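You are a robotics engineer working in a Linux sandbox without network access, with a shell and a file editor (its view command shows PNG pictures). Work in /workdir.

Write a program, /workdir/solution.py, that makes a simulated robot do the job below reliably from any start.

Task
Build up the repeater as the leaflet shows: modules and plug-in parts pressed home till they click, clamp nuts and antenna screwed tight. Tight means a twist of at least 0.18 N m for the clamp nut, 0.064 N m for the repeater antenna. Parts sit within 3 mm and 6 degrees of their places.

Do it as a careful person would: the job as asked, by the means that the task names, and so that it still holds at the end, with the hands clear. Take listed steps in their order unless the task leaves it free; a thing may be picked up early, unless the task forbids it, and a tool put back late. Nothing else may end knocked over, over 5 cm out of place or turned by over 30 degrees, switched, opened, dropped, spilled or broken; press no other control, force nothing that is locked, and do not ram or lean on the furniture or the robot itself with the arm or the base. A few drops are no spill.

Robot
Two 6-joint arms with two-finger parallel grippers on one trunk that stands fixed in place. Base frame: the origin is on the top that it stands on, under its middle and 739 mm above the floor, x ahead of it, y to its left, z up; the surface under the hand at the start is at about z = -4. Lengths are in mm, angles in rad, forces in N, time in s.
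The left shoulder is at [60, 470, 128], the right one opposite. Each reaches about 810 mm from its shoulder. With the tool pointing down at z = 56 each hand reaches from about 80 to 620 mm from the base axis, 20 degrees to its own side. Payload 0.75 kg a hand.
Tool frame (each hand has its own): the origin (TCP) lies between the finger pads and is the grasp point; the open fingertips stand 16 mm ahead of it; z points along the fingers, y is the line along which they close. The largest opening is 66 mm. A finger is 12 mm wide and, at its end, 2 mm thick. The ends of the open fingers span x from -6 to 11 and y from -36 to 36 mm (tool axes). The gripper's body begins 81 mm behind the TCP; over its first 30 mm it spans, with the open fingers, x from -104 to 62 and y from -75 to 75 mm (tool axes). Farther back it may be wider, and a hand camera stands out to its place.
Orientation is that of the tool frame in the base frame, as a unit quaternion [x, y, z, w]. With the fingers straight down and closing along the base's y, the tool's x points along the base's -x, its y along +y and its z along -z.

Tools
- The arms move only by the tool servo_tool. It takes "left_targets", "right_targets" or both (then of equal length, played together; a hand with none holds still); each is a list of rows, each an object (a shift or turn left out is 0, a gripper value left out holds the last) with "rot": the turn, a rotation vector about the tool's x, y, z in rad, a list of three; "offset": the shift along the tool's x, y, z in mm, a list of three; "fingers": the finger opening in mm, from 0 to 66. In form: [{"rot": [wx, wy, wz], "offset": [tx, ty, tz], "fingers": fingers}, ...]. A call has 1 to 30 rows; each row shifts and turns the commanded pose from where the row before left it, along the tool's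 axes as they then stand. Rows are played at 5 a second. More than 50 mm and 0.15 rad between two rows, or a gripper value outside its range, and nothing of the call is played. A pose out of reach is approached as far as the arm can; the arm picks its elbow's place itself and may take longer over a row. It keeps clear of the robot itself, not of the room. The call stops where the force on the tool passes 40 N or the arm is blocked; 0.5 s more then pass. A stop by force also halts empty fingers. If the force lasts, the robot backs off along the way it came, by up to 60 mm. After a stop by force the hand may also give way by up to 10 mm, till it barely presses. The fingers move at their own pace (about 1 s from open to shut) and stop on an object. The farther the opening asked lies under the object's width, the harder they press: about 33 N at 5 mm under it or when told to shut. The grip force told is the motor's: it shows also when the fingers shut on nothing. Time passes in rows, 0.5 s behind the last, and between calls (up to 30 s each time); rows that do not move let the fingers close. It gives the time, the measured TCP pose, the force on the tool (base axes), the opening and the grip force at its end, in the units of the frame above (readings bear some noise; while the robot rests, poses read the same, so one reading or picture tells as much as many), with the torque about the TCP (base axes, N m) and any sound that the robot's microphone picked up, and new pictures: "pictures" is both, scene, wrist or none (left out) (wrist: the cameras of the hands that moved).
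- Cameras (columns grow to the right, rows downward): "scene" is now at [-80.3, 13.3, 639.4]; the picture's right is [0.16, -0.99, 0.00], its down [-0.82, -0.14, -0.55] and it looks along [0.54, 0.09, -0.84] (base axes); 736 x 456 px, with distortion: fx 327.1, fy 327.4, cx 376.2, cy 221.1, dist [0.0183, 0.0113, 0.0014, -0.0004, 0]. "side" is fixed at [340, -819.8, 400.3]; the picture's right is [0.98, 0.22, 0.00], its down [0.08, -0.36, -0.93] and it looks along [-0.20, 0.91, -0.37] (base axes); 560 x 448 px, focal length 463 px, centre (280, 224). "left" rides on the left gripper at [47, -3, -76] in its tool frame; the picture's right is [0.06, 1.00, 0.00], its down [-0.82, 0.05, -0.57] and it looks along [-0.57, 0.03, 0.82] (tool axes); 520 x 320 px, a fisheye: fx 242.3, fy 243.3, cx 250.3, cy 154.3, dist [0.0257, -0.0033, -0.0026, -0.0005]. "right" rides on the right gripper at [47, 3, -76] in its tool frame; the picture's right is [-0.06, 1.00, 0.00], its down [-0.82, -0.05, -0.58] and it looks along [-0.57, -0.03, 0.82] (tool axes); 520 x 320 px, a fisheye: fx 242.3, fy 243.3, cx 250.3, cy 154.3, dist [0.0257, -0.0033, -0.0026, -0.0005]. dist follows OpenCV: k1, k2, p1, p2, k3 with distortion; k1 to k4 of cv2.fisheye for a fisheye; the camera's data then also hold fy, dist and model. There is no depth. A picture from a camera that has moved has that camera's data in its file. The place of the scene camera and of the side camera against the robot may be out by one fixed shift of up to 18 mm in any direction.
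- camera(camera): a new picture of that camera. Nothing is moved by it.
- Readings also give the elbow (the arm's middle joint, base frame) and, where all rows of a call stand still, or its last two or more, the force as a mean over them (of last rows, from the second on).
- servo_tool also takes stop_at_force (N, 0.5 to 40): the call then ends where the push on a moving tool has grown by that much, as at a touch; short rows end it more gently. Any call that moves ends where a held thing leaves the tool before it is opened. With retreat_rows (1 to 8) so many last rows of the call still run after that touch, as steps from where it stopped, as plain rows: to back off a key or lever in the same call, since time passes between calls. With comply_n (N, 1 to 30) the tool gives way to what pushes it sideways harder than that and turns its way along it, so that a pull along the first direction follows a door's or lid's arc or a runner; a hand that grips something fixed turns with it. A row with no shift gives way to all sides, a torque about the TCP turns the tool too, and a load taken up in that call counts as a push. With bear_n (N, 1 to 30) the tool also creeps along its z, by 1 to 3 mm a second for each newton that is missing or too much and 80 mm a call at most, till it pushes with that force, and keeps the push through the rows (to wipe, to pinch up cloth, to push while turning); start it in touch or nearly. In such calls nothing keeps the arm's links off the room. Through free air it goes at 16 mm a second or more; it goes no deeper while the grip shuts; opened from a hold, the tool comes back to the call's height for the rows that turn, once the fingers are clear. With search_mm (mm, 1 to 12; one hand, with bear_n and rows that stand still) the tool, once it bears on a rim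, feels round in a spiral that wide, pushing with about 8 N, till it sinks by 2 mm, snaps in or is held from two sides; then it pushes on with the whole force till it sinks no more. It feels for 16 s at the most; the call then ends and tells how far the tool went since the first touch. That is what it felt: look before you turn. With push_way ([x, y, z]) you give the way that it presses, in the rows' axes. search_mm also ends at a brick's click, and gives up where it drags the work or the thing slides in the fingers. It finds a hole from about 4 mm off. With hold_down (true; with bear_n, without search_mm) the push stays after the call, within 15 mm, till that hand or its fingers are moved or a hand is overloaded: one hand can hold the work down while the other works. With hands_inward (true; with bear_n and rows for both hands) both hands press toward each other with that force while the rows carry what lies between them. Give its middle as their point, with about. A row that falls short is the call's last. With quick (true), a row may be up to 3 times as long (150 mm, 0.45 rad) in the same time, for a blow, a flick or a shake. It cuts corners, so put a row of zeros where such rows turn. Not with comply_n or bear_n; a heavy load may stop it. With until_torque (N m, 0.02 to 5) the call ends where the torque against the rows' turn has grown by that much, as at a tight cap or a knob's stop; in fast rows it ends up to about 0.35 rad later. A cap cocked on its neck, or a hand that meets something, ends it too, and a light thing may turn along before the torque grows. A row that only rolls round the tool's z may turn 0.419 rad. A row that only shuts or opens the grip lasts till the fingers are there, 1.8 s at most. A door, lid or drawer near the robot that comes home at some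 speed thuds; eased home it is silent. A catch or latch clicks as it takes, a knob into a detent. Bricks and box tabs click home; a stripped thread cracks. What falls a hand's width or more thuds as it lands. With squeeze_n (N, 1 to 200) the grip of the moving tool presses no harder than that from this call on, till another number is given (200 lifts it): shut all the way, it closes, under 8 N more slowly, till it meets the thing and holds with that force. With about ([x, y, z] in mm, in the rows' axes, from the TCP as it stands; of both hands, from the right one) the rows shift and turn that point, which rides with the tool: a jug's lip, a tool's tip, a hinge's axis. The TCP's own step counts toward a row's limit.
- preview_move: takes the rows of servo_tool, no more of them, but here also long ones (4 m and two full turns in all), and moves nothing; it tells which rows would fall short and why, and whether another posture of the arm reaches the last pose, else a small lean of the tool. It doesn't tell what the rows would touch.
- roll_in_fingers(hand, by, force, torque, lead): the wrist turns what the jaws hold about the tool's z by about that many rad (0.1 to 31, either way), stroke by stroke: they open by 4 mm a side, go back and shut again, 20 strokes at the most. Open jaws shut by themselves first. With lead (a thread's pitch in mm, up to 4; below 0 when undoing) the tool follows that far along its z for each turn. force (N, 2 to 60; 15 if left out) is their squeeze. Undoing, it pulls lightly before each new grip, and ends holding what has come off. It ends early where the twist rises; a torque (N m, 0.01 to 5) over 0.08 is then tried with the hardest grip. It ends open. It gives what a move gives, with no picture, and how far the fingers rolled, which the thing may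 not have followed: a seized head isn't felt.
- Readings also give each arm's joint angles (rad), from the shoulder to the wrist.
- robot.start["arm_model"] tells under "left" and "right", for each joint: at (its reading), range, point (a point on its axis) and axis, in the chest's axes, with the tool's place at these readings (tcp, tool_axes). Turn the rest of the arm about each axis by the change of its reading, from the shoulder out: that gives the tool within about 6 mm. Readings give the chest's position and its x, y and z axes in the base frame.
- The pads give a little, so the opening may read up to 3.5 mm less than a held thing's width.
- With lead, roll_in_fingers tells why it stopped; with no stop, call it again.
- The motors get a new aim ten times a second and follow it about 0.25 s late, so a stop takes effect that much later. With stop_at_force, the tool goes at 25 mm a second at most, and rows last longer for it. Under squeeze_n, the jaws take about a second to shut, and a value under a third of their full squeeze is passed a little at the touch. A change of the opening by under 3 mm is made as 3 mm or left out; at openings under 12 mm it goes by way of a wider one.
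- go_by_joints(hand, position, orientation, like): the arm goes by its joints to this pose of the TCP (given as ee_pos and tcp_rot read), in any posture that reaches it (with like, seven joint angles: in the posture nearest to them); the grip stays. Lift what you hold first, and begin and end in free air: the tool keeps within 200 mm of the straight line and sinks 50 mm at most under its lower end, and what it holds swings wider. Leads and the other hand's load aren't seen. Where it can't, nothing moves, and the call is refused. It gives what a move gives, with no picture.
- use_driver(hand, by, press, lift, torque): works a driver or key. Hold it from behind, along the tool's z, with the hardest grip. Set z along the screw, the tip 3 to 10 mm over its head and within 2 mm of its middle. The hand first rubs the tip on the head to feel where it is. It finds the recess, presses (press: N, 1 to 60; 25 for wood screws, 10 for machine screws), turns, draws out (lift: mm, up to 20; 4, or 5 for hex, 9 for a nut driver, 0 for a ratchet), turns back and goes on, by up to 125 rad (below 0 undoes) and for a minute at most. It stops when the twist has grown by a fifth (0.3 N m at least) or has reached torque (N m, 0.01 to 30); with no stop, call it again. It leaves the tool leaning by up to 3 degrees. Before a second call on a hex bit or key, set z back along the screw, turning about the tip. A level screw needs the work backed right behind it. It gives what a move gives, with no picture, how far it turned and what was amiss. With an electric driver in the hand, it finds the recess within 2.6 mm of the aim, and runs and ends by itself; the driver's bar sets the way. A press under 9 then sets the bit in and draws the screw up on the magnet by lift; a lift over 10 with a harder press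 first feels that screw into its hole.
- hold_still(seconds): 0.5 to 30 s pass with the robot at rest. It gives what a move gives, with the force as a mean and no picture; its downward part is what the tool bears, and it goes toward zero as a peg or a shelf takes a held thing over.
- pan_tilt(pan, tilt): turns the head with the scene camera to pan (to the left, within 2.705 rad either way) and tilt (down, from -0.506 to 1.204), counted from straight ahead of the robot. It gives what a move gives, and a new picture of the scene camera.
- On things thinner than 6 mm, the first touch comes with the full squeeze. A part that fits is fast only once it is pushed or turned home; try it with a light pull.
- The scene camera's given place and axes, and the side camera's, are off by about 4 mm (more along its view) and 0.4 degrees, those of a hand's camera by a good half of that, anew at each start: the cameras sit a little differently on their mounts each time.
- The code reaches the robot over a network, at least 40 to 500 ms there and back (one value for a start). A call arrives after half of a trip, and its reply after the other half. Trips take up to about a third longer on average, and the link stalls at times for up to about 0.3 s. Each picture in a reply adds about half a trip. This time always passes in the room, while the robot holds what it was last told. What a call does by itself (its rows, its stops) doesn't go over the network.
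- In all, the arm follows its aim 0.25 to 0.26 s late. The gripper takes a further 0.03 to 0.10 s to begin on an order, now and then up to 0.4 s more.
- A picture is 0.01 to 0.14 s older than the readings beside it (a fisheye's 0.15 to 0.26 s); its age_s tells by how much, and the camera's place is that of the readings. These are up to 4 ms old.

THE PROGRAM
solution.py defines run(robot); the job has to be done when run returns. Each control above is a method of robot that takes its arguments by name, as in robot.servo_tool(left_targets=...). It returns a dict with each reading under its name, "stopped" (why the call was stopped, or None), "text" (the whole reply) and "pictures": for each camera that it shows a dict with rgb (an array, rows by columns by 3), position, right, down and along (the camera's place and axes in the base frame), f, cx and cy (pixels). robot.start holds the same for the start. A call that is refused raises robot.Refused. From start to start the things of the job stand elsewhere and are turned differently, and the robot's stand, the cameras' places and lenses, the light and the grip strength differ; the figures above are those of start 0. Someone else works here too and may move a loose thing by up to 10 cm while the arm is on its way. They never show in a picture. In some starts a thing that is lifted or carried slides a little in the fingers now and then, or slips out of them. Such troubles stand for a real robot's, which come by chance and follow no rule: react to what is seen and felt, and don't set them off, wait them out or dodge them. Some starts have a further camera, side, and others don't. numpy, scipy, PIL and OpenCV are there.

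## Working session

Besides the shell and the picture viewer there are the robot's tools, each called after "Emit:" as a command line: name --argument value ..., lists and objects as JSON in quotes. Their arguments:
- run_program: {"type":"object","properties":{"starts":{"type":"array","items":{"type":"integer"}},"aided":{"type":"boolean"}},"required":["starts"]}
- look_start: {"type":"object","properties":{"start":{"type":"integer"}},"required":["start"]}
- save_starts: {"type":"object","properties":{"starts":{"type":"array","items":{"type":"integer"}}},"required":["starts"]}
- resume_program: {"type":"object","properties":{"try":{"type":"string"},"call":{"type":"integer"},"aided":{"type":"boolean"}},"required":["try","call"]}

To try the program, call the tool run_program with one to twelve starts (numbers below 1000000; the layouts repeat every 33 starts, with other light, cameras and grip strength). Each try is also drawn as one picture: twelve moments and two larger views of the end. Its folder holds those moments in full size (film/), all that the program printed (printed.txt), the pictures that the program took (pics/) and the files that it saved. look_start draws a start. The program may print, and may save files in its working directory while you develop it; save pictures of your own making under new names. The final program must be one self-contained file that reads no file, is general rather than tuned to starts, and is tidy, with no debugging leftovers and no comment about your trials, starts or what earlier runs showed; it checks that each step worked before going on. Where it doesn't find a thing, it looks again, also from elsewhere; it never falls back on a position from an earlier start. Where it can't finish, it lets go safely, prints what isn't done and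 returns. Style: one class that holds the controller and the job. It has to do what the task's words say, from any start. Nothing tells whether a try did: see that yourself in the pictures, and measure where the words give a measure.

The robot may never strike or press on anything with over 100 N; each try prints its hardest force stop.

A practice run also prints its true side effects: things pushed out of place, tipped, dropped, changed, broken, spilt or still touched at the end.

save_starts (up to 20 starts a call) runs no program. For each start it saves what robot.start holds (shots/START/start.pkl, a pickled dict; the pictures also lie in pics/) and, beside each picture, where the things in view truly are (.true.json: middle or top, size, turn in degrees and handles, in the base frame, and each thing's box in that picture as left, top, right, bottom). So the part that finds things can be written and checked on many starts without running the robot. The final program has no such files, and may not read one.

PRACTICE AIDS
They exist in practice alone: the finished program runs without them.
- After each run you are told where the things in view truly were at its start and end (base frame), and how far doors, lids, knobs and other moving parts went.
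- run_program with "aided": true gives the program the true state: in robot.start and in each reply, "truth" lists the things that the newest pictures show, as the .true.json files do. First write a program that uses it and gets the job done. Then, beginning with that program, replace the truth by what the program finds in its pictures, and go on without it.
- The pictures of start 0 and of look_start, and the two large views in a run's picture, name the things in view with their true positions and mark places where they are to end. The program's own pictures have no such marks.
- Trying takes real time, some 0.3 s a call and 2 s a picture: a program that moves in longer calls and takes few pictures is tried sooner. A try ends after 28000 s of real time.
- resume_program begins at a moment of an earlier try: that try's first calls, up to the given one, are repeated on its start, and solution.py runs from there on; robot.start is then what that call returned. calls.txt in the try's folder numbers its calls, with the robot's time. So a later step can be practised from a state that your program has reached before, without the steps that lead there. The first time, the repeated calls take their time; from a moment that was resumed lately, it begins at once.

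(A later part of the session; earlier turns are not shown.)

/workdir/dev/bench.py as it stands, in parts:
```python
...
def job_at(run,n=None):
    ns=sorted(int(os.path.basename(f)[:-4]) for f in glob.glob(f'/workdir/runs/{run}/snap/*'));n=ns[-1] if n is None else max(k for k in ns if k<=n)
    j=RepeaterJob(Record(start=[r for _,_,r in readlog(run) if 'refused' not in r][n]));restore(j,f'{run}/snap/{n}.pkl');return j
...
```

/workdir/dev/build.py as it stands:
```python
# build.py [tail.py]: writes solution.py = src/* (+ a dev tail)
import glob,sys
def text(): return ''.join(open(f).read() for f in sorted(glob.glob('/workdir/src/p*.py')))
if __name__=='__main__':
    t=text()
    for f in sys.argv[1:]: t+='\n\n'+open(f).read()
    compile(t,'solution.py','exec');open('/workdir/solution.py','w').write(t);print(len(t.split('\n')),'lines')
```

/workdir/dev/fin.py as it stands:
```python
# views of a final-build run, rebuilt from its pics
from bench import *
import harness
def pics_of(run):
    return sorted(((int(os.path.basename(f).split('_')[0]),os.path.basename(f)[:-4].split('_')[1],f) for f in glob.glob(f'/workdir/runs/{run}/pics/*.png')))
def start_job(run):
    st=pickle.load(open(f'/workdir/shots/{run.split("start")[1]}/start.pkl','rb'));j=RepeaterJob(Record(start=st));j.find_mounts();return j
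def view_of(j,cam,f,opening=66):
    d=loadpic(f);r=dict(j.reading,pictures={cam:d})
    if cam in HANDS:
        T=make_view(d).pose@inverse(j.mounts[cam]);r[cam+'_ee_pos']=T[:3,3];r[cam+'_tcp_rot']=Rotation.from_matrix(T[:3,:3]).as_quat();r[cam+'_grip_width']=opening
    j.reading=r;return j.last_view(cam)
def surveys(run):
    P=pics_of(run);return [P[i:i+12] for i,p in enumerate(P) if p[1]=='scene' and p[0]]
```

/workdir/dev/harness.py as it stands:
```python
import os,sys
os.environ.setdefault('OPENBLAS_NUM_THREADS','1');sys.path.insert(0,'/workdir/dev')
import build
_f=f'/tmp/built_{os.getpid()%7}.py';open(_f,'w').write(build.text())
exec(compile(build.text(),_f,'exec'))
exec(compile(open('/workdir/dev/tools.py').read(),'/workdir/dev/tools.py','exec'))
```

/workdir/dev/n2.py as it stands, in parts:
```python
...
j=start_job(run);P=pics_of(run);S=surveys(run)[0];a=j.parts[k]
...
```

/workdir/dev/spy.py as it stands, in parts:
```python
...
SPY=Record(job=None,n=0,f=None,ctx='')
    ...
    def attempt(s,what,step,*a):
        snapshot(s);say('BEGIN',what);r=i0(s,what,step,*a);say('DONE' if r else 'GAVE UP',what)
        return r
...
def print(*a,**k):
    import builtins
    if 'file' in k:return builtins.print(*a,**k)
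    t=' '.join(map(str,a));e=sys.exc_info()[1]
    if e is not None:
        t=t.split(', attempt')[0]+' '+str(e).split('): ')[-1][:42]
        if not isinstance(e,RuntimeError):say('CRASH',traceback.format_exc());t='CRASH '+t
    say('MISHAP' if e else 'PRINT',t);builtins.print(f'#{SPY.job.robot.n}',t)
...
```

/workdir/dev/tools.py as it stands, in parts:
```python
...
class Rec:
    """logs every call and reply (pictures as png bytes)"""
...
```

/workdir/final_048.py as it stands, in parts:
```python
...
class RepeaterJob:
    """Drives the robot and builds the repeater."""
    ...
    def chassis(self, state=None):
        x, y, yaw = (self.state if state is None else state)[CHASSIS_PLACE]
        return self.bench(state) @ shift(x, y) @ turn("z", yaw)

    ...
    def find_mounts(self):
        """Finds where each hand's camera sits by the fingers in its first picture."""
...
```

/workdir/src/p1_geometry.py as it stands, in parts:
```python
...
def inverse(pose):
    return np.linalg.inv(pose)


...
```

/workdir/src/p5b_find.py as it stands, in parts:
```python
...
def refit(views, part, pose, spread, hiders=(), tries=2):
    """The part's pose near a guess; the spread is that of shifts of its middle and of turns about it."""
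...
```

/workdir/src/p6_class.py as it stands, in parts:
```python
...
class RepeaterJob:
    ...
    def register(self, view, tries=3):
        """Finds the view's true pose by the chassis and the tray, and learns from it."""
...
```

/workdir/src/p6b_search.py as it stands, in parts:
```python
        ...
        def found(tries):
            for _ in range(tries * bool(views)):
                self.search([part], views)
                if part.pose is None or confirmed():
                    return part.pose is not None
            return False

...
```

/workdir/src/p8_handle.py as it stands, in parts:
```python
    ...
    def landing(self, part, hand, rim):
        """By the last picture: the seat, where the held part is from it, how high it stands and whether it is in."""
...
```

```bash
cd /workdir
cat > dev/x12.py <<'EOF'
def run(robot):
    robot=Rec(robot);j=SPY.job=RepeaterJob(robot)
    j.find_mounts();j.attempt('looking round',j.take_stock)
    for p in j.parts[:7]:
        if p is j.parts[6]:j.screw=lambda part:None
        if not j.attempt(p.name,j.install,p):break
    j.attempt('withdrawing',j.withdraw)
EOF
python dev/build.py dev/spy.py dev/x12.py; sed -n 1478,1825p final_048.py
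```

```text
2403 lines
    def look_at(self, hands, point, distance, side=EZ, bearing=None, without=None):
        """Takes a picture of a point, from as near to the given side as an arm can; None if none can."""
        yaw, pitch, roll, farther = (a.ravel() for a in np.meshgrid(
            np.arange(0, 360, 20) * DEG, np.arange(-72, 49, 12) * DEG, (-0.4, 0, 0.4), (0, 40, 90)))
        gaze, reach = at(-np.sin(20 * DEG), 0, np.cos(20 * DEG)), distance + farther
        poses = shift(*point) @ turn("z", yaw) @ turn("y", np.pi - pitch) @ turn("x", roll)
        sides = -poses[:, :3, :3] @ gaze
        poses = poses @ shift(*-(HAND_CAMERA + np.outer(reach, gaze)).T)
        rays = point + sides[:, None] * np.linspace(15, reach, 20).T[..., None]
        sight = clearance(np.concatenate([rays, 0 * rays[..., :1]], -1), self.bodies(without), 10.0)
        cost = (8 * norm(sides - unit(side)) + abs(roll) + 0.04 * farther - 0.4 * sight
                + (0 if bearing is None else abs(wrap(yaw - bearing))))
        options, bodies = [], self.bodies()
        for hand in hands:
            joints = joints_for(hand, poses)
            costs = (cost + 0.3 * abs(joints - self.joints(hand)).sum(1) + 12 * stretch(joints)
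                     + 0.01 * norm(point - SHOULDERS[hand]))
            order = [k for k in np.argsort(costs) if sight[k] > 2 and joint_room(joints[k]) > 0]
            for batch in np.array_split(order, len(order) // 60 + 1) if order else ():
                good = batch[self.room_at(hand, joints[batch], OPEN, bodies) > 18]
                if len(good):
                    options.append((costs[good[0]], hand, joints[good[0]]))
                    break
        if not options:
            return None
        _, hand, joints = min(options)
        self.travel(hand, joints, fingers=OPEN, pictures="wrist")
        view = self.last_view(hand)
        self.register(view)
        return view

    # ------------------------------------------------------------ finding the parts

    def supports(self, part):
        """The wide things that the part may rest on, as (model, pose) pairs."""
        return [(TABLE, self.bench()), *self.hiders()[:2], *self.pads] + [
            (other.model, other.pose) for other in self.parts[:4] if other.pose is not None and other is not part]

    def is_taken(self, part, pose):
        """Whether the part's middle would lie in the body of one that is already fast."""
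        fast = [(Record(boxes=other.model.boxes[:1]), other.pose) for other in self.parts if other.seated]
        return clearance(balls_at(pose, np.r_[part.middle, 1][None]), fast) < 0

    def feet(self, part, point):
        """Points near this one at each height at which the part may rest there."""
        around = point + max(0.4 * np.median(part.size), 12) * np.array([0 * EX, EX, -EX, EY, -EY])
        levels = on_top(around, self.supports(part))[:, 2]
        if part.kind == "bar":
            return [at(*point[:2], z) for z in np.unique([levels.max(), *self.bench()[2, 3] + (0, BAR_REST)])]
        stacked = np.maximum(levels, on_top(around, self.hiders(part))[:, 2])
        return [at(*point[:2], z) for z in np.unique([*levels, stacked[0], stacked.max()])]

    def survey(self):
        """Looks the whole bench over with the head's camera and the hands', each time from other sides."""
        self.park()
        self.command("pan_tilt", pan=0.1, tilt=1.1)
        scene, again = self.last_view("scene"), self.state[BENCH_PLACE].any()
        if again:
            self.register(scene)
        elif not self.find_bench(scene):
            raise RuntimeError("the chassis and the tray are not seen")
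        views = []
        for hand, outlooks in OUTLOOKS.items():
            for x, y, bearing in outlooks + again * self.dice.uniform(-50, 50, np.shape(outlooks)):
                views.append(self.look_at([hand], place(self.bench(), at(x, y, 10)), 300, bearing=bearing * DEG))
        for view in filter(None, views):
            view.pose = self.camera_of(view, self.state)
        return [scene, *filter(None, views)]

    def search(self, parts, views):
        """Gives each of these parts the pose that the views bear out best, or else only a trace of where it may be."""
        lasts = {part.name: [] if part.pose is None else [part.pose] for part in parts}
        for part in parts:
            part.pose = None
        x, y = np.meshgrid(np.arange(-600, 720, GRID), np.arange(-420, 360, GRID))
        ground = on_top(place(self.bench(), np.dstack([x, y, 0 * x])), self.supports(parts[0]))
        parts = sorted(parts, key=lambda part: (part.size.max() < 100, part.holder is None, PAINTS[part.paint] is None,
                                                -part.size.max()))
        for height, group in itertools.groupby(parts, lambda part: 22 if part.size.max() > 100 else 8):
            drapes = [drape(view, ground + height * EZ, self.bodies()[1:]) for view in views]
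            for part in group:
                hints = [place(pose, part.middle) for pose in lasts[part.name]]
                hints += [] if part.holder is None else [place(self.tray(), part.holder)]
                hints = [np.unravel_index(norm((ground - point)[..., :2]).argmin(), x.shape) for point in hints]
                others = [(other.model, other.pose) for other in self.parts if other.pose is not None
                          and (PAINTS[part.paint] is None or other.paint == part.paint)]
                image = sum(paint_map(drapes, ground, tint) for tint in part.tints)
                rounds = rings(views, drapes, ground, image, part, 4) if part.kind in ("nut", "knob") else []
                cells = [(i, j) for i, j in hints + rounds + blobs(image, part, 24)
                         if all(norm(ground[i, j, :2] - point[:2]) > 22 for point in part.ruled_out)
                         and clearance(np.r_[ground[i, j] + height * EZ, 0][None], others) > 2]
                best, part.trace = 0.4, shift(*ground[cells[0]]) @ part.rests[0] if cells else None
                for (rank, (i, j)), choice in itertools.product(enumerate(cells), range(min(len(views), 2))):
                    if best > 0.84 - 0.005 * rank:
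                        break
                    view = views[np.argsort([-weights[i - 2:i + 3, j - 2:j + 3].sum() for _, weights in drapes])[choice]]
                    result = recognise([view], part, self.feet(part, ground[i, j]), 1.3 * height, self.hiders(part),
                                       lasts[part.name] if (i, j) in hints[:1] else ())
                    if PAINTS[part.paint] is None and len(views) > 2 and 0.4 < result.belief < 0.8:
                        others = [other for other in views if other is not view]
                        result.belief = second_opinion(others, part, result, self.hiders(part))
                    merit = result.belief - 0.005 * rank + 0.2 * ((i, j) in hints and result.belief > 0.55)
                    if merit > best and not self.is_taken(part, result.pose):
                        best, part.pose = merit + 0.04, result.pose
                for view in views:
                    view.slopes.clear()

    def take_stock(self):
        """Finds the bench, the parts and the pad that the clamp bar lies on."""
        self.search(self.parts, self.survey())
        for part in self.parts:
            if part.kind == "bar" and part.pose is not None:
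                pose = shift(*part.pose[:2, 3], self.bench()[2, 3] + BAR_REST) @ turn("z", heading(part.pose[:2, 0]))
                self.pads = [(BAR_PAD, pose)]

    def inspect(self, part, views):
        """Looks closely at a part, from more sides till it is clear how it lies; gives the belief in that, if any."""
        looks, sides, belief = [], [], 0.0
        standing = self.chassis() @ part.seat @ shift(z=part.proud)
        for count in range(5):
            point = place(part.pose, part.middle)
            toward = unit(min((shoulder - point for shoulder in SHOULDERS.values()), key=norm)) - 1.3 * sum(sides)
            aslant = max(unit(part.sides @ part.pose[:3, :3].T), key=lambda side: side[:2] @ toward[:2] - 9 * (side[2] < 0.2))
            sides.append(aslant if count or on_end(part, part.pose) else EZ)
            view = self.look_at(HANDS, point, 125 + part.size.max() / 2, sides[-1], without=part)
            if view is None:
                break
            looks.append(view)
            guesses = [pose for pose in (part.pose, standing) if norm(place(pose, part.middle) - point) < 30]
            result = recognise(looks[-3:], part, self.feet(part, point), 14, self.hiders(part), guesses)
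            belief = result.belief * (not self.is_taken(part, result.pose))
            if belief < min(0.36 + 0.1 * count, 0.54):
                break
            part.pose = result.pose
            part.sure = result.sure or self.in_seat(part)
            if part.sure and belief > (self.enough_for(part) if count else 0.78):
                self.check_neighbours(part, view)
                return belief
        views += looks[-1:]
        return belief * (belief > 0.56)

    def enough_for(self, part):
        """The belief that settles where a part is. Much on the bench is grey, so a grey part needs more."""
        return 0.56 if part.sure and (PAINTS[part.paint] or self.in_seat(part)) else 0.68

    def check_neighbours(self, part, view):
        """Brings the poses of the other loose parts in a close view up to date."""
        for other in self.parts:
            if other is part or other.seated or other.pose is None or norm((other.pose - view.pose)[:3, 3]) > 260:
                continue
            last, result = other.pose, refit([view], other, other.pose, RESTING * 1.5, self.hiders(other))
            if result.sought[0] > 20 and result.share > 0.55:
                other.pose = result.pose
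            elif result.sought[0] > 20 and result.share < 0.3:
                self.search([other], [view])
                if other.pose is None or norm((other.pose - last)[:3, 3]) > 130:
                    other.pose = last

    def locate(self, part):
        """Finds a part: where it was last, else nearby, else anywhere. A weak find counts if there is no better one."""
        views, last, finds = [], part.pose, [(0.0, None)]

        def confirmed():
            point, belief = place(part.pose, part.middle), self.inspect(part, views)
            if belief > self.enough_for(part):
                part.ruled_out.clear()
                return True
            part.ruled_out.append(point)
            finds.append((belief, part.pose))
            return False

        def found(tries):
            for _ in range(tries * bool(views)):
                self.search([part], views)
                if part.pose is None or confirmed():
                    return part.pose is not None
            return False

        if last is not None:
            if confirmed():
                return
            if not finds[-1][0]:
                part.ruled_out.pop()
            point = on_top(place(last, part.middle[None]), self.supports(part))[0]
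            views += filter(None, [self.look_at(HANDS, point, 260, bearing=bearing) for bearing in (-1.6, 1.6)])
            if found(2):
                return
        views = self.survey()
        if found(2):
            return
        self.search([other for other in self.parts if not other.seated], views)
        if not found(3):
            part.ruled_out = part.ruled_out[2:] if part.pose is not None else []
            _, part.pose = max(finds, key=lambda find: find[0])
            if part.pose is None:
                raise RuntimeError("it is not seen")

    # ------------------------------------------------------------ planning

    def grasp_costs(self, part, poses, usable, gape):
        """By pose, hand and grasp: how awkward it is to hold the part there; infinite where it can't be."""
        grasps, bodies = part.grasps, self.bodies(part)
        costs = np.full((len(poses), len(HANDS), len(usable)), np.inf)
        pairs = np.argwhere(usable & (poses[:, 2, :3] @ grasps.poses[:, :3, 2].T < -0.3))
        for batch in np.array_split(pairs, len(pairs) // 1500 + 1):
            for side, hand in enumerate(HANDS):
                tools = poses[batch[:, 0]] @ grasps.poses[batch[:, 1]]
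                joints = joints_for(hand, np.array([tools, tools @ shift(z=-STANDOFF), shift(z=part.lift) @ tools]))
                slack = np.where(abs(joints - joints[0]).max((0, 2)) < 0.7, joint_room(joints).min(0), -1)
                some = np.flatnonzero(slack > 0)
                balls = map(balls_at, arm_frames(hand, joints[:, some]), (UPPER_ARM_BALLS, FOREARM_BALLS, HAND_BALLS))
                room = clearance(np.concatenate(list(balls), 2), bodies).min(0)
                some, room = some[room > 3], room[room > 3]
                widths, gaps = grasps.widths[batch[some, 1]], np.zeros(len(some))
                for width in np.unique(widths):
                    opening, alike = min(width + gape, OPEN), some[widths == width]
                    balls = np.vstack([finger_balls(opening)]
                                      + [finger_balls(opening)[::3] - (0, 0, back, 0) for back in (20, STANDOFF)])
                    gaps[widths == width] = np.minimum(clearance(balls_at(tools[alike], balls), bodies, 4.0),
                                                       self.own_room(hand, joints[:, alike], opening).min(0))
                cost = (0.06 * np.maximum(15 - room, 0) + 0.25 * (4 - gaps) + 4 * np.maximum(0.25 - slack[some], 0)
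                        + (1 + tools[some, 2, 2]) + 12 * stretch(joints[:, some]).max(0))
                costs[batch[some, 0], side, batch[some, 1]] = np.where(gaps > 0.3, cost, np.inf)
        return costs

    def free_spots(self, part):
        """Points on the table, well apart, with room for the part and the fingers."""
        x, y = np.meshgrid(np.arange(-360, 481, 20), np.arange(-260, 141, 20))
        feet = place(self.bench(), np.c_[x.ravel(), y.ravel(), 0 * x.ravel()])
        balls = np.c_[feet + 5 * EZ, np.full(len(feet), min(norm(part.size[[0, 2]]) / 2, 45))]
        room = clearance(balls[:, None], self.bodies(part)[1:], 70.0)
        reach = np.array([abs(norm(feet - shoulder) - 440) for shoulder in SHOULDERS.values()])
        merit = np.where(room > 18, room - 0.2 * reach.min(0) - 0.05 * reach.max(0), -np.inf)
        for spot in part.blocked[-2:]:
            merit[norm((feet - spot)[:, :2]) < 100] = -np.inf
        spots = []
        while len(spots) < 14 and np.isfinite(merit.max()):
            spots.append(feet[merit.argmax()])
            merit[norm(feet - spots[-1]) < 75] = -np.inf
        return spots

    def stops_for(self, part, rests):
        """Poses in which the part can be set down on the table in one of these ways."""
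        stops = np.array([shift(*spot) @ turn("z", yaw * DEG) @ rest
                          for spot in self.free_spots(part) for yaw in range(0, 360, 30) for rest in rests]).reshape(-1, 4, 4)
        return stops[clearance(balls_at(stops, part.balls), self.bodies(part)[1:]) > 15]

    def plan(self, part, aside=False):
        """The first move of the easiest way to the part's seat: a hand, a grasp and where to set it down, if at all.

        With aside the way has to lead over the table. None if there is no way.
        """
        grasps = part.grasps
        starts, seats = part.pose @ part.twins, self.chassis() @ part.seat @ part.twins
        first = self.grasp_costs(part, starts, np.ones(len(grasps.costs), bool), PICK_GAPE)
        if not np.isfinite(first).any():
            return None
        last = self.grasp_costs(part, shift(z=part.proud) @ seats, grasps.final, SEAT_GAPE)
        take, seat = first.min(0) + grasps.costs, last.min(0) + grasps.views
        onward, stops = seat, None
        for breadth in (30, 150):
            if (take + onward).min() < (5 + 2 * REGRASP if breadth > 30 else 5 * (not aside)):
                break
            usable = np.zeros(len(grasps.costs), bool)
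            for costs in (*take, *(seat + grasps.costs)):
                ranked = np.argsort(costs)[:np.isfinite(costs).sum()]
                usable[ranked[:breadth // 2]] = usable[ranked[::len(ranked) // breadth + 1]] = True
            usable[grasps.costs == 0] |= breadth > 30
            stands = [way for way in part.stands if abs(way[2, 0] * part.pose[2, 0]) > 0.9]
            stops = self.stops_for(part, part.rests + ([UPRIGHT] if part.kind == "antenna" else stands))
            middle = self.grasp_costs(part, stops, usable, PICK_GAPE)
            for _ in range(3):
                via = middle + (middle + grasps.costs + onward).min((1, 2), keepdims=True) + REGRASP
                onward = np.minimum(seat, via.min(0, initial=np.inf))
        total = take + (via.min(0, initial=np.inf) if aside else onward)
        if not np.isfinite(total.min()):
            return None
        side, grasp = np.unravel_index(total.argmin(), total.shape)
        part.pose = starts[first[:, side, grasp].argmin()]
        direct = onward[side, grasp] == seat[side, grasp] and not aside
        return Record(hand=HANDS[side], index=grasp, grasp=grasps.poses[grasp], width=grasps.widths[grasp], cost=total.min(),
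                      twin=part.twins[last[:, side, grasp].argmin() * direct],
                      stop=None if direct else stops[via[:, side, grasp].argmin()])

    def plan_touch(self, part, pose, point, way=0 * EX, width=0.0):
        """A hand and a tool pose that put the fingertips, a width apart, on a point of the part's top, and can go on by a way."""
        yaw, lean = (a.ravel() * DEG for a in np.meshgrid(range(0, 360, 15), range(-60, 61, 6)))
        edge = np.clip(lean / 0.3, -1, 1) * (4.85 if way.any() else 0)
        poses = shift(*point) @ shift(z=(4.85 - abs(edge)) * abs(np.sin(lean))) @ turn("z", heading(pose[:2, 0]) + yaw)
        poses = poses @ turn("y", np.pi + lean) @ shift(edge) @ shift(*-FINGER_TIP)
        others, costs = self.bodies(part), []
        for hand in HANDS:
            joints = joints_for(hand, np.array([poses, shift(*way) @ poses, shift(z=30) @ poses, shift(*way + 30 * EZ) @ poses]))
            slack = np.where(abs(joints - joints[0]).max((0, 2)) < 1, joint_room(joints).min(0), -1)
            room = np.minimum(self.room_at(hand, joints[0], width, others + [(part.model, shift(z=-3) @ pose)]),
                              self.room_at(hand, joints[1], width, others))
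            cost = (3 * abs(lean) + 6 * np.maximum(0.3 - slack, 0) + np.maximum(2.5 - room, 0) + 0.6 * (hand != self.busy)
                    + 0.1 * abs(joints[0] - self.joints(hand)).sum(1) + 12 * stretch(joints[:2]).max(0))
            costs.append(np.where((slack > 0) & (room > 0), cost, np.inf))
        side, best = np.unravel_index(np.argmin(costs), (len(HANDS), len(poses)))
        return Record(hand=HANDS[side], pose=poses[best], way=way, width=width) if np.isfinite(costs[side][best]) else None

    def plan_drag(self, part):
        """A touch that drags the part along a free, straight way to where more grasps reach it."""
        yaws, lengths = np.arange(0, 360, 20) * DEG + heading(self.bench()[:2, 0]), np.arange(0, 121, 5)
        ways = lengths[:, None, None] * turn("z", yaws)[:, :3, 0]
        poses = shift(*np.moveaxis(ways, -1, 0)) @ part.pose
        room = clearance(balls_at(shift(z=4) @ poses, part.balls), self.bodies(part), 1.0)
        ends = (np.minimum.accumulate(room) > room[0] - 1.5) & (lengths[:, None] % 30 == 0) & (lengths[:, None] > 0)
        ends[ends] = [not unsound(part, pose, self.hiders(part)) for pose in poses[ends]]
        costs = self.grasp_costs(part, (poses[ends][:, None] @ part.twins).reshape(-1, 4, 4), part.grasps.costs < 0.4, PICK_GAPE)
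        counts = np.isfinite(costs).sum((1, 2)).reshape(-1, len(part.twins)).sum(1)
        spare = clearance(balls_at(poses[ends], part.balls), self.bodies(part)[1:], 40.0)
        body, longest = part.model.boxes[0], part.pose[:3, part.size.argmax()] * part.size.max()
        points = place(part.pose, part.middle if part.kind == "antenna" else body.mean(0)) + np.outer((0, -0.2, 0.2), longest)
        width = 5.0 * (min((body[1] - body[0])[abs(part.pose[2, :3]) < 0.8]) > 17)
        for way in ways[ends][np.argsort(norm(ways[ends]) / 300 - spare / 100 - counts / counts.max(initial=1))][:8]:
            for point in on_top(points - 2 * unit(way), [(part.model, part.pose)]):
                touch = self.plan_touch(part, part.pose, point, way, width) if np.isfinite(point[2]) else None
                if touch:
                    return touch
        raise RuntimeError("the fingers can't get at it")

    # ------------------------------------------------------------ handling

    def check_grip(self, hand):
        """Finds in the last picture how the held part sits in the fingers. A single unclear picture is passed over."""
        part, tool = self.held, self.tool(hand)
        view = make_view(self.reading["pictures"][hand])
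        view.pose, view.leniency = tool @ nudged(self.mounts[hand], self.state[MOUNTS[hand]]), 0.5
        result, slid = find_grip(view, part, tool, self.grips, max(self.shares[-2:]))
        self.shares.append(result.share)
        if max(self.shares[-2:]) < UNCLEAR or self.opening(hand) < 3:
            raise RuntimeError("it is not seen in the fingers")
        if result.share >= UNCLEAR:
            # The outline of the dark knob tells little of its distance.
            pose = plumbed(view, part, result.pose, tool @ self.grips[0]) if part.kind == "knob" else result.pose
            self.grip = inverse(tool) @ pose
            if slid:
                self.grips[1:] = *self.grips[1:][-1:], self.grip
        part.pose = tool @ self.grip

    def approach(self, part, hand, pose, opening):
        """Takes the tool to a pose near the part, and finds the part anew from there."""
        self.travel(hand, joints_for(hand, pose), fingers=opening, pictures="wrist")
        view = self.last_view(hand)
        view.leniency = 0.4
        result = refit([view], part, part.pose, RESTING * 1.5, self.hiders(part))
```

Emit:
run_program --starts '[523,535,541]' --aided true

```text
start 523: the program crashed; ended at 1016 s after 327 calls; force stops 0; side effects: none; picture: runs/052_start523/film.png
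truly, at the start (base frame, mm): clamp bar middle [203.0, 83.0, 17.0], turned -89.0 degrees; power module middle [360.0, 607.0, 16.0], turned -47.0 degrees; receiver module middle [99.0, 113.0, 16.0], turned 7.0 degrees; control module middle [420.0, 368.0, 16.0], turned -87.0 degrees; transmitter module middle [258.0, 307.0, 16.0], turned 28.0 degrees; orange link plug middle [130.0, -231.0, 6.0], turned 125.0 degrees; white link plug middle [167.0, -326.0, 6.0], turned 128.0 degrees; black link plug middle [456.0, 48.0, 6.0], turned 52.0 degrees; purple channel crystal middle [137.0, -25.0, 6.0], turned 8.0 degrees; teal channel crystal middle [236.0, 96.0, 6.0], turned 23.0 degrees; pink channel crystal middle [217.0, -182.0, 6.0], turned -37.0 degrees; brown channel crystal middle [531.0, -206.0, 6.0], turned -100.0 degrees; blade fuse middle [236.0, -8.0, 5.0], turned 48.0 degrees; blade fuse middle [215.0, -93.0, 5.0], turned -77.0 degrees; plan key middle [272.0, -307.0, 31.0], turned -89.0 degrees; squelch knob middle [319.0, -392.0, 10.0], turned -4.0 degrees
truly, at the end (base frame, mm): clamp bar middle [383.0, 85.0, 78.0], turned -89.0 degrees; power module middle [337.0, 162.0, 42.0], turned -89.0 degrees; receiver module middle [338.0, 110.0, 42.0], turned -89.0 degrees; control module middle [338.0, 58.0, 48.0], turned -89.0 degrees; transmitter module middle [339.0, 6.0, 42.0], turned -89.0 degrees; orange link plug middle [130.0, -231.0, 6.0], turned 125.0 degrees; white link plug middle [167.0, -326.0, 6.0], turned 128.0 degrees; black link plug middle [456.0, 48.0, 6.0], turned 52.0 degrees; purple channel crystal middle [137.0, -25.0, 6.0], turned 8.0 degrees; teal channel crystal middle [236.0, 96.0, 6.0], turned 23.0 degrees; pink channel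 crystal middle [217.0, -182.0, 6.0], turned -37.0 degrees; brown channel crystal middle [531.0, -206.0, 6.0], turned -100.0 degrees; blade fuse middle [236.0, -8.0, 5.0], turned 48.0 degrees; blade fuse middle [215.0, -93.0, 5.0], turned -77.0 degrees; plan key middle [272.0, -307.0, 31.0], turned -89.0 degrees; squelch knob middle [319.0, -392.0, 10.0], turned -4.0 degrees
#128 control module it does not stand in its seat
Traceback (most recent call last):
  File "solution.py", line 2401, in run
    if not j.attempt(p.name,j.install,p):break
           ~~~~~~~~~^^^^^^^^^^^^^^^^^^^^
  File "solution.py", line 2363, in attempt
    snapshot(s);say('BEGIN',what);r=i0(s,what,step,*a);say('DONE' if r else 'GAVE UP',what)
    ~~~~~~~~^^^
  File "solution.py", line 2377, in snapshot
    d['held']=[p is j.held for p in j.parts];os.makedirs('snap',exist_ok=True);pickle.dump(d,open(f'snap/{j.robot.n}.pkl','wb'))
                                                                               ~~~~~~~~~~~^^^^^^^^^^^^^^^^^^^^^^^^^^^^^^^^^^^^^^
AttributeError: Can't get local object 'run.<locals>.<lambda>'

start 535: the program crashed; ended at 798 s after 305 calls; force stops 0; side effects: none; picture: runs/052_start535/film.png
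truly, at the start (base frame, mm): clamp bar middle [231.0, 76.0, 16.0], turned -89.0 degrees; power module middle [399.0, 345.0, 15.0], turned 88.0 degrees; receiver module middle [481.0, 118.0, 15.0], turned -176.0 degrees; control module middle [229.0, 511.0, 15.0], turned -136.0 degrees; transmitter module middle [221.0, 355.0, 15.0], turned 116.0 degrees; orange link plug middle [601.0, -219.0, 5.0], turned 177.0 degrees; white link plug middle [234.0, -399.0, 5.0], turned 5.0 degrees; black link plug middle [143.0, 31.0, 5.0], turned 122.0 degrees; purple channel crystal middle [131.0, -34.0, 5.0], turned 73.0 degrees; teal channel crystal middle [168.0, 169.0, 5.0], turned 50.0 degrees; pink channel crystal middle [407.0, -381.0, 5.0], turned 87.0 degrees; brown channel crystal middle [193.0, -66.0, 5.0], turned -170.0 degrees; blade fuse middle [217.0, -121.0, 4.0], turned -159.0 degrees; blade fuse middle [159.0, -188.0, 4.0], turned -136.0 degrees; plan key middle [307.0, -327.0, 30.0], turned -87.0 degrees; squelch knob middle [211.0, -334.0, 8.0], turned 119.0 degrees
truly, at the end (base frame, mm): clamp bar middle [405.0, 69.0, 77.0], turned -87.0 degrees; power module middle [356.0, 144.0, 41.0], turned -87.0 degrees; receiver module middle [358.0, 92.0, 41.0], turned -88.0 degrees; control module middle [361.0, 40.0, 46.0], turned -88.0 degrees; transmitter module middle [363.0, -12.0, 42.0], turned -87.0 degrees; orange link plug middle [601.0, -219.0, 5.0], turned 177.0 degrees; white link plug middle [234.0, -399.0, 5.0], turned 5.0 degrees; black link plug middle [143.0, 31.0, 5.0], turned 122.0 degrees; purple channel crystal middle [131.0, -34.0, 5.0], turned 73.0 degrees; teal channel crystal middle [168.0, 169.0, 5.0], turned 50.0 degrees;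 pink channel crystal middle [407.0, -381.0, 5.0], turned 87.0 degrees; brown channel crystal middle [193.0, -66.0, 5.0], turned -170.0 degrees; blade fuse middle [217.0, -121.0, 4.0], turned -159.0 degrees; blade fuse middle [159.0, -188.0, 4.0], turned -136.0 degrees; plan key middle [307.0, -327.0, 30.0], turned -87.0 degrees; squelch knob middle [211.0, -334.0, 8.0], turned 119.0 degrees
Traceback (most recent call last):
  File "solution.py", line 2401, in run
    if not j.attempt(p.name,j.install,p):break
           ~~~~~~~~~^^^^^^^^^^^^^^^^^^^^
  File "solution.py", line 2363, in attempt
    snapshot(s);say('BEGIN',what);r=i0(s,what,step,*a);say('DONE' if r else 'GAVE UP',what)
    ~~~~~~~~^^^
  File "solution.py", line 2377, in snapshot
    d['held']=[p is j.held for p in j.parts];os.makedirs('snap',exist_ok=True);pickle.dump(d,open(f'snap/{j.robot.n}.pkl','wb'))
                                                                               ~~~~~~~~~~~^^^^^^^^^^^^^^^^^^^^^^^^^^^^^^^^^^^^^^
AttributeError: Can't get local object 'run.<locals>.<lambda>'

start 541: the program crashed; ended at 810 s after 314 calls; force stops 0; side effects: none; picture: runs/052_start541/film.png
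truly, at the start (base frame, mm): clamp bar middle [206.0, 78.0, 17.0], turned -69.0 degrees; power module middle [295.0, 365.0, 16.0], turned -107.0 degrees; receiver module middle [385.0, 259.0, 16.0], turned 86.0 degrees; control module middle [428.0, 505.0, 16.0], turned -48.0 degrees; transmitter module middle [545.0, 326.0, 16.0], turned 71.0 degrees; orange link plug middle [214.0, -88.0, 6.0], turned 67.0 degrees; white link plug middle [219.0, -381.0, 6.0], turned 8.0 degrees; black link plug middle [228.0, -235.0, 6.0], turned 6.0 degrees; purple channel crystal middle [202.0, -159.0, 5.0], turned -51.0 degrees; teal channel crystal middle [280.0, -415.0, 5.0], turned 172.0 degrees; pink channel crystal middle [364.0, -411.0, 5.0], turned -165.0 degrees; brown channel crystal middle [136.0, -308.0, 5.0], turned 117.0 degrees; blade fuse middle [642.0, -321.0, 4.0], turned -124.0 degrees; blade fuse middle [431.0, -116.0, 4.0], turned 96.0 degrees; plan key middle [318.0, -350.0, 31.0], turned -89.0 degrees; squelch knob middle [495.0, 8.0, 9.0], turned 40.0 degrees
truly, at the end (base frame, mm): clamp bar middle [424.0, 43.0, 77.0], turned -89.0 degrees; power module middle [376.0, 120.0, 42.0], turned -88.0 degrees; receiver module middle [377.0, 67.0, 42.0], turned -89.0 degrees; control module middle [378.0, 16.0, 47.0], turned -89.0 degrees; transmitter module middle [380.0, -36.0, 42.0], turned -89.0 degrees; orange link plug middle [214.0, -88.0, 6.0], turned 67.0 degrees; white link plug middle [219.0, -381.0, 6.0], turned 8.0 degrees; black link plug middle [228.0, -235.0, 6.0], turned 6.0 degrees; purple channel crystal middle [202.0, -159.0, 5.0], turned -51.0 degrees; teal channel crystal middle [280.0, -415.0, 5.0], turned 172.0 degrees; pink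 channel crystal middle [364.0, -411.0, 5.0], turned -165.0 degrees; brown channel crystal middle [136.0, -308.0, 5.0], turned 117.0 degrees; blade fuse middle [642.0, -321.0, 4.0], turned -124.0 degrees; blade fuse middle [431.0, -116.0, 4.0], turned 96.0 degrees; plan key middle [318.0, -350.0, 31.0], turned -89.0 degrees; squelch knob middle [495.0, 8.0, 9.0], turned 40.0 degrees
Traceback (most recent call last):
  File "solution.py", line 2401, in run
    if not j.attempt(p.name,j.install,p):break
           ~~~~~~~~~^^^^^^^^^^^^^^^^^^^^
  File "solution.py", line 2363, in attempt
    snapshot(s);say('BEGIN',what);r=i0(s,what,step,*a);say('DONE' if r else 'GAVE UP',what)
    ~~~~~~~~^^^
  File "solution.py", line 2377, in snapshot
    d['held']=[p is j.held for p in j.parts];os.makedirs('snap',exist_ok=True);pickle.dump(d,open(f'snap/{j.robot.n}.pkl','wb'))
                                                                               ~~~~~~~~~~~^^^^^^^^^^^^^^^^^^^^^^^^^^^^^^^^^^^^^^
AttributeError: Can't get local object 'run.<locals>.<lambda>'
```

```bash
cd /workdir/dev && for s in 523 535 541; do echo == $s; n=$(grep -n "BEGIN clamp bar" ../runs/052_start$s/dbg.txt | cut -d: -f1); tail -n +$n ../runs/052_start$s/dbg.txt | grep -E "register|BEGIN|press" | sed 's/  */ /g;s/\[ /[/g;s/ \]/]/g;s/\.0,/,/g;s/0\.\([0-9]\)/.\1/g' | cut -c1-170 | tail -22; done
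```

```text
== 523
#192 650 register True [.94, .96, 0, .83, .37, .0] [115, 38, 0, 8, 2, .0] [-.2 0. .2 .1 -0. -0.] [-.2 .5 .1 .1 -.1 -0.]
#193 654 register True [.89, .64, 0, .46, .86, .69] [151, 16, 0, 1, 82, 73.0] [-.3 -.4 -.1 -0. -0. -0.] [-.3 .6 .1 .1 -0. -0.]
#194 661 register True [.88, .5, .54, .86, .68, .67] [103, 1, 6, 156, 145, 81.0] [.2 -0. -.1 0. 0. 0.] [-.3 .4 .1 0. -0. -0.]
#195 665 register True [.53, .97, .88, .87, .79, .0] [64, 56, 120, 102, 98, .0] [.2 .2 0. -0. 0. -0.] [0. .4 .1 -.1 -0. -0.]
#197 674 register True [.94, .96, 0, .83, .72, .0] [116, 38, 0, 14, 5, .0] [-.1 -.1 .3 0. -0. -.1] [-0. .3 .1 -0. 0. -0.]
#198 678 register True [.91, .7, 0, .38, .85, .68] [145, 13, 0, 1, 82, 73.0] [.1 -0. .2 -.1 -0. .1] [0. .4 0. -0. -0. -0.]
#199 685 register True [.88, .5, .57, .88, .71, .7] [102, 1, 8, 156, 144, 74.0] [-.1 -.1 -.2 0. .1 -0.] [-.1 .2 .1 -.1 -0. -0.]
#205 703 register True [0, .82, 0, .84, .81, .58] [0, 19, 0, 90, 60, 3.0] [.2 .1 .4 -.1 -.1 -0.] [0. .3 .1 -0. -0. -0.]
#206 705 register True [0, .68, 0, .84, .78, .66] [0, 22, 0, 97, 54, 7.0] [-.1 .1 .3 -0. -0. 0.] [.1 .4 .1 -.1 -.1 -0.]
#209 712 register True [0, .82, 0, .75, .72, .49] [0, 20, 0, 113, 50, 18.0] [.1 .1 -0. 0. -0. 0.] [0. .5 .1 -.1 -.1 -0.]
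#214 721 register True [0, .91, 0, .8, .71, .81] [0, 14, 0, 112, 39, 26.0] [0. -0. .2 -0. -0. 0.] [.1 .6 .1 -.1 -.1 -0.]
#218 730 register True [0, .95, 0, .9, .77, .74] [0, 44, 0, 108, 77, 27.0] [0. -.1 -.1 -0. -0. -0.] [.3 .7 .1 -.1 -.1 -0.]
#221 739 press left 6 [-.5 .4 .4] [-6.4 4.6 4.4]
#225 750 BEGIN left clamp nut
#229 770 register True-few [0, .92, 0, 0, 0, .0] [0, 60, 0, 0, 0, .0] [.1 -.3 -1. -.1 0. -.1] [.2 .7 .1 -.2 0. -0.]
#230 776 register True-few [0, .92, 0, 0, 0, .0] [0, 11, 0, 0, 0, .0] [0. 0. 0. 0. 0. 0.] [.2 .7 .1 -.2 0. -0.]
#251 846 register True [0, .95, .96, .89, .74, .84] [0, 36, 31, 53, 58, 43.0] [-.2 -.4 -.6 -0. .1 -.1] [.2 .5 .1 -.2 .1 -0.]
#252 849 register True [0, .92, .91, .86, .53, .75] [0, 24, 29, 36, 45, 35.0] [-.2 -.2 -.2 -0. .1 -.1] [.2 .4 .1 -.2 .2 -0.]
#255 855 register True [0, .92, .88, .84, .71, .69] [0, 18, 18, 31, 33, 26.0] [-.3 -.3 -.3 -0. .1 -.1] [.2 .4 .1 -.2 .2 -0.]
#259 863 register True [.39, .95, .96, .9, .86, .65] [14, 44, 37, 46, 49, 53.0] [0. -.2 -.1 -.1 -0. 0.] [.1 .4 0. -.2 .2 -0.]
#261 875 register True [0, 0, .94, .86, .56, .0] [0, 0, 93, 37, 3, .0] [-0. .1 -0. 0. 0. 0.] [.1 .4 0. -.2 .2 -0.]
#327 1016 register True [0, 0, .94, .92, .43, .0] [0, 0, 96, 37, 1, .0] [-0. -0. -.3 0. 0. -0.] [.1 .5 -0. -.2 .2 -0.]
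== 535
#177 502 BEGIN clamp bar
#178 505 register True [.77, .96, 0, .94, .86, .35] [100, 32, 0, 15, 101, 109.0] [.1 -0. .4 -0. -0. -0.] [-.3 -.1 .1 -.2 -.1 -0.]
#179 511 register True [.86, .95, .54, .89, .85, .46] [76, 41, 10, 38, 72, 67.0] [.2 -0. .3 -0. -0. 0.] [-.3 -.1 0. -.2 -.2 -0.]
#180 517 register True [.91, .98, .88, .9, .86, .0] [32, 53, 103, 116, 60, .0] [.2 .2 -.5 .1 .1 0.] [-.2 -0. 0. -.3 -.2 -0.]
#181 520 register True [.8, .96, 0, .93, .88, .37] [95, 30, 0, 14, 99, 107.0] [-.2 -.1 -.1 0. 0. -0.] [-.3 .1 .1 -.3 -.2 -0.]
#182 526 register True [.85, .96, .54, .9, .83, .47] [77, 37, 11, 40, 72, 68.0] [0. -.3 1. -.2 -0. -.1] [-.4 .1 0. -.4 -.2 -0.]
#188 546 register True [0, .75, 0, .84, .82, .72] [0, 24, 0, 91, 57, 8.0] [-.6 -.3 -0. -0. 0. -0.] [-.5 .4 0. -.3 -.2 -.1]
#189 547 register True [0, .64, 0, .87, .83, .71] [0, 23, 0, 105, 54, 8.0] [-.2 -.2 -.5 -0. -0. 0.] [-.5 .6 0. -.3 -.3 -.1]
#192 552 register True [.17, .65, 0, .75, .78, .82] [1, 25, 0, 115, 38, 26.0] [-.1 -.2 -.2 -0. -0. 0.] [-.6 .8 .1 -.4 -.3 -.1]
#196 560 register True [0, .87, 0, .86, .82, .8] [0, 41, 0, 103, 74, 26.0] [-.1 -.1 -.2 0. 0. -0.] [-.6 .8 .1 -.4 -.3 -.1]
#199 567 press left 6 [.8 .4 -.3] [-4.4 4.1 5.8]
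#203 576 BEGIN left clamp nut
#207 593 register True-few [0, .98, 0, 0, 0, .0] [0, 62, 0, 0, 0, .0] [.7 -1. 1.5 .1 -.1 -.2] [-.7 .7 .1 -.4 -.4 -.1]
#208 598 register True-few [0, .91, 0, 0, 0, .0] [0, 36, 0, 0, 0, .0] [0. 0. 0. 0. 0. 0.] [-.7 .7 .1 -.4 -.4 -.1]
#229 661 register True [.37, .9, .85, .93, .79, .71] [18, 39, 29, 46, 47, 37.0] [-.4 -.5 -.3 0. 0. -.1] [-.9 .7 .1 -.4 -.3 -.1]
#230 663 register True [0, .8, .79, .87, .63, .66] [0, 24, 19, 30, 40, 31.0] [-.3 -.2 -.4 .1 .1 -0.] [-.9 .6 0. -.4 -.3 -.1]
#233 667 register True [0, .8, .87, .85, .69, .51] [0, 21, 20, 26, 22, 27.0] [-.1 0. -.4 .1 .1 -0.] [-.9 .5 0. -.5 -.3 -.1]
#237 674 register True [0, .93, .95, .96, .93, .63] [0, 56, 38, 30, 42, 41.0] [-.1 -0. -0. 0. 0. 0.] [-1. .5 -0. -.4 -.3 -.1]
#239 685 register True [0, 0, .86, .86, 0, .0] [0, 0, 93, 32, 0, .0] [.1 .5 -.3 .1 0. 0.] [-.9 .5 -.1 -.4 -.3 -.1]
#305 798 register True [0, 0, .91, .9, 0, .0] [0, 0, 96, 31, 0, .0] [-.2 -.2 -.2 0. 0. -0.] [-1. .6 -.1 -.4 -.2 -.1]
== 541
#189 545 BEGIN clamp bar
#190 550 register True [.6, .96, .87, .82, .59, .0] [63, 35, 101, 98, 11, .0] [.2 .2 .3 -.1 0. -0.] [-1.3 .9 -.3 -.4 -.2 -.1]
#196 567 register True [0, .6, 0, .74, .71, .78] [0, 17, 0, 90, 69, 4.0] [-.1 -.3 -0. -.1 -.1 -0.] [-1.2 1.1 -.3 -.3 -.2 -.1]
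#197 569 register True [0, .71, 0, .7, .72, .28] [0, 18, 0, 99, 65, 1.0] [-.2 -.3 -.3 0. -0. -0.] [-1.2 1.2 -.3 -.3 -.2 -.2]
#200 574 register True [.83, .82, 0, .69, .58, .66] [15, 16, 0, 115, 49, 15.0] [-.2 -.3 .2 0. -.1 -0.] [-1.4 1.3 -.3 -.4 -.2 -.2]
#204 581 register True [0, .75, 0, .86, .82, .76] [0, 34, 0, 101, 81, 26.0] [-.1 -.2 -.1 -0. -0. -0.] [-1.3 1.5 -.3 -.4 -.2 -.2]
#207 588 press left 6 [-0. 1.1 .2] [-6.3 5.6 .9]
#211 596 press left 6 [-2.3 -1.5 .8] [-.3 -.2 6.1]
#212 597 BEGIN left clamp nut
#216 615 register True-few [0, .93, 0, 0, 0, .0] [0, 20, 0, 0, 0, .0] [0. 0. 0. 0. 0. 0.] [-1.3 1.5 -.3 -.4 -.2 -.2]
#217 618 register True-few [0, .8, 0, 0, 0, .0] [0, 9, 0, 0, 0, .0] [0. 0. 0. 0. 0. 0.] [-1.3 1.5 -.3 -.4 -.2 -.2]
#238 674 register True [0, .87, .93, .9, .52, .76] [0, 39, 37, 33, 28, 21.0] [-.2 -.4 -.1 -0. 0. -.1] [-1.4 1.4 -.3 -.5 -.2 -.2]
#239 676 register True [0, .8, .84, .78, .71, .54] [0, 22, 30, 11, 11, 12.0] [-.3 -.2 -.3 .1 .1 -.1] [-1.3 1.4 -.2 -.6 -.2 -.2]
#242 680 register True [.32, .82, .92, .8, .77, .81] [5, 21, 43, 9, 9, 8.0] [-.2 -.1 .3 0. -0. -0.] [-1.5 1.4 -.2 -.6 -.2 -.2]
#246 686 register True [0, .83, .95, .94, .78, .73] [0, 44, 55, 18, 16, 16.0] [-.1 -.1 -0. -0. -0. -0.] [-1.3 1.4 -.2 -.6 -.2 -.2]
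#248 697 register True [0, 0, .92, .87, 0, .0] [0, 0, 93, 35, 0, .0] [.1 .2 -.1 0. 0. 0.] [-1.2 1.4 -.2 -.6 -.2 -.2]
#314 810 register True [0, 0, .92, .91, 0, .0] [0, 0, 96, 35, 0, .0] [-.2 0. -.3 0. 0. -0.] [-1.2 1.5 -.2 -.6 -.2 -.2]
```

```bash
cd /workdir/dev && for s in 523 535 541; do f=$(ls -t ../runs/052_start$s/snap | head -1); rm ../runs/052_start$s/snap/$f; done; cat > n3.py <<'EOF'
# n3.py START from part_index lo-hi ..: as n2, but from the state of the aided run 052
from fin import *
np.set_printoptions(precision=1,suppress=True)
run=sys.argv[1];n0,k=map(int,sys.argv[2:4]);spans=[tuple(map(int,s.split('-'))) for s in sys.argv[4:]]
j=job_at('052_'+run[4:]);P=pics_of(run);a=j.parts[k];j.held=None
for p in j.parts[:k]:p.seated=True;p.pose=j.chassis()@p.seat
f0=harness.fit;L=[]
def fit_(*a,**k):
    r=f0(*a,**k)
    if sys._getframe(1).f_code.co_name=='register':L.append(r)
    return r
harness.fit=fit_
tell=lambda:' | '.join('%d/%d %.2f'%(r.found.sum()-r.found[1],r.sought.sum()-r.sought[1],r.share) for r in L)
for n,cam,f in P:
    if not n0<=n<=spans[-1][1] or cam=='scene':continue
    sp=[s for s in spans if s[0]<=n<=s[1]];L.clear()
    j.held=a.pose=None;v=view_of(j,cam,f,24 if sp else 66)
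    if not sp:j.register(v);print(n,tell(),j.state[28:31]*[1,1,57]);continue
    tool=j.tool(cam)
    if n==sp[0][0]:
        G=[inverse(g) for g in a.grasps.poses[::2] if g[2,2]<0]
        r=max((refit([v],a,tool@g,np.kron(np.eye(2),tool[:3,:3])*[2,.6,2,.012,.06,.012]) for g in G),key=lambda r:r.share)
        j.grip=inverse(tool)@r.pose;j.grips,j.shares=[j.grip],[.72];continue
    j.held=a;m=j.landing(a,cam,9)
    print(n,cam[0],m.miss,'%.2f'%j.shares[-1],'IN'*bool(m.entered),tell(),j.state[28:31]*[1,1,57])
EOF
(python n3.py 049_start541 371 6 383-404 > /tmp/a.txt & python n3.py 048_start523 390 6 400-422 > /tmp/b.txt; wait); cat /tmp/a.txt /tmp/b.txt
```

```text
371 114/127 0.89 [-1.2  1.6 -0.3]
376 0/0 0.96 [-1.2  1.7 -0.3]
377 26/39 0.88 [-1.3  1.6 -0.3]
378 8/10 0.96 [-1.1  1.4 -0.3]
385 r [-1.   2.4 40.1] 0.75  18/21 0.96 [-0.9  1.  -0.3]
386 r [ 0.2  3.7 17.1] 0.74  20/27 0.93 [-0.8  1.  -0.3]
389 r [0.  4.6 9.7] 0.72  19/27 0.92 [-0.7  1.  -0.3]
394 r [1.3 5.2 9.8] 0.72  16/24 0.92 [-0.7  0.9 -0.3]
399 r [-0.8  3.1  9.6] 0.73  20/30 0.91 [-0.6  0.9 -0.3]
404 r [0.9 7.2 9.5] 0.69  15/21 0.93 [-0.6  0.9 -0.2]
390 109/144 0.75 [-0.2  0.3  0.2]
393 0/0 0.97 [-0.2  0.1  0.2]
394 56/77 0.82 [-0.4  0.1  0.1]
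396 0/0 0.96 [-0.4  0.2  0.1]
402 r [ 0.6 -2.9 38.9] 0.71  59/67 0.93 [-0.9  0.5  0.1]
403 r [ 1.5 -3.4 15.3] 0.70  61/80 0.87 [-1.   0.5  0.1]
406 r [-1.4 -3.8  8.7] 0.69  68/95 0.83 [-0.8  0.4  0. ]
411 r [-0.8 -5.   8.7] 0.69  65/87 0.85 [-0.8  0.3 -0. ]
416 r [-0.1 -2.9  8.7] 0.67  60/82 0.85 [-0.8  0.3 -0.1]
422 r [ 1.1 -4.1  8.6] 0.68  62/84 0.85 [-0.7  0.3 -0.1]
```

```bash
cd /workdir/dev && cat > n4.py <<'EOF'
# jumps of the chassis and tray states in the aided logs
import glob,re,sys,numpy as np
for f in sorted(g for p in sys.argv[1].split(',') for g in glob.glob(f'/workdir/runs/{p}*/dbg.txt')):
    last=None;name='';k=0
    for l in open(f):
        if 'BEGIN' in l:name=l.split('BEGIN')[1].strip()
        if ' register ' not in l:continue
        B=re.findall(r'\[([^\]]*)\]',l);v=np.array(B[-1].split(),float);k+=1
        if len(v)<6:break
        if last is not None and k>8 and (abs(v-last)*[1,1,2,1,1,2]).max()>1.3:print(f.split('/')[3][-3:],l.split()[0],name,B[0].replace('0.','.').replace(' ',''),B[1].replace('.0','').replace(' ',''),(v-last).round(1).tolist())
        last=v
EOF
python n4.py 036,037,038,04,05 | cut -c1-170; ls ../runs | cut -c1-3 | uniq -c | tail -16 | tr '\n' ' '
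```

```text
399 #710 plan key .31,.95,.0,.0,.62,.82 2,114,0,0,6,33 [0.1, 0.0, 0.0, -19.2, -24.1, -4.0]
432 #381 right clamp nut .53,.98,.0,.94,.9,.91 52,70,0,29,74,85 [3.2, -3.6, -2.2, 0.0, 0.0, 0.0]
532 #90 squelch knob .0,.61,.0,.0,.9,.84 0,80,0,0,28,37 [0.0, 0.1, 0.0, 20.6, -22.7, 3.0]
     12 034      12 036      12 037      12 038      12 039      12 040      12 042      12 043       3 044      12 045      12 046       6 047      12 048      12 049       1 050       3 052 
```

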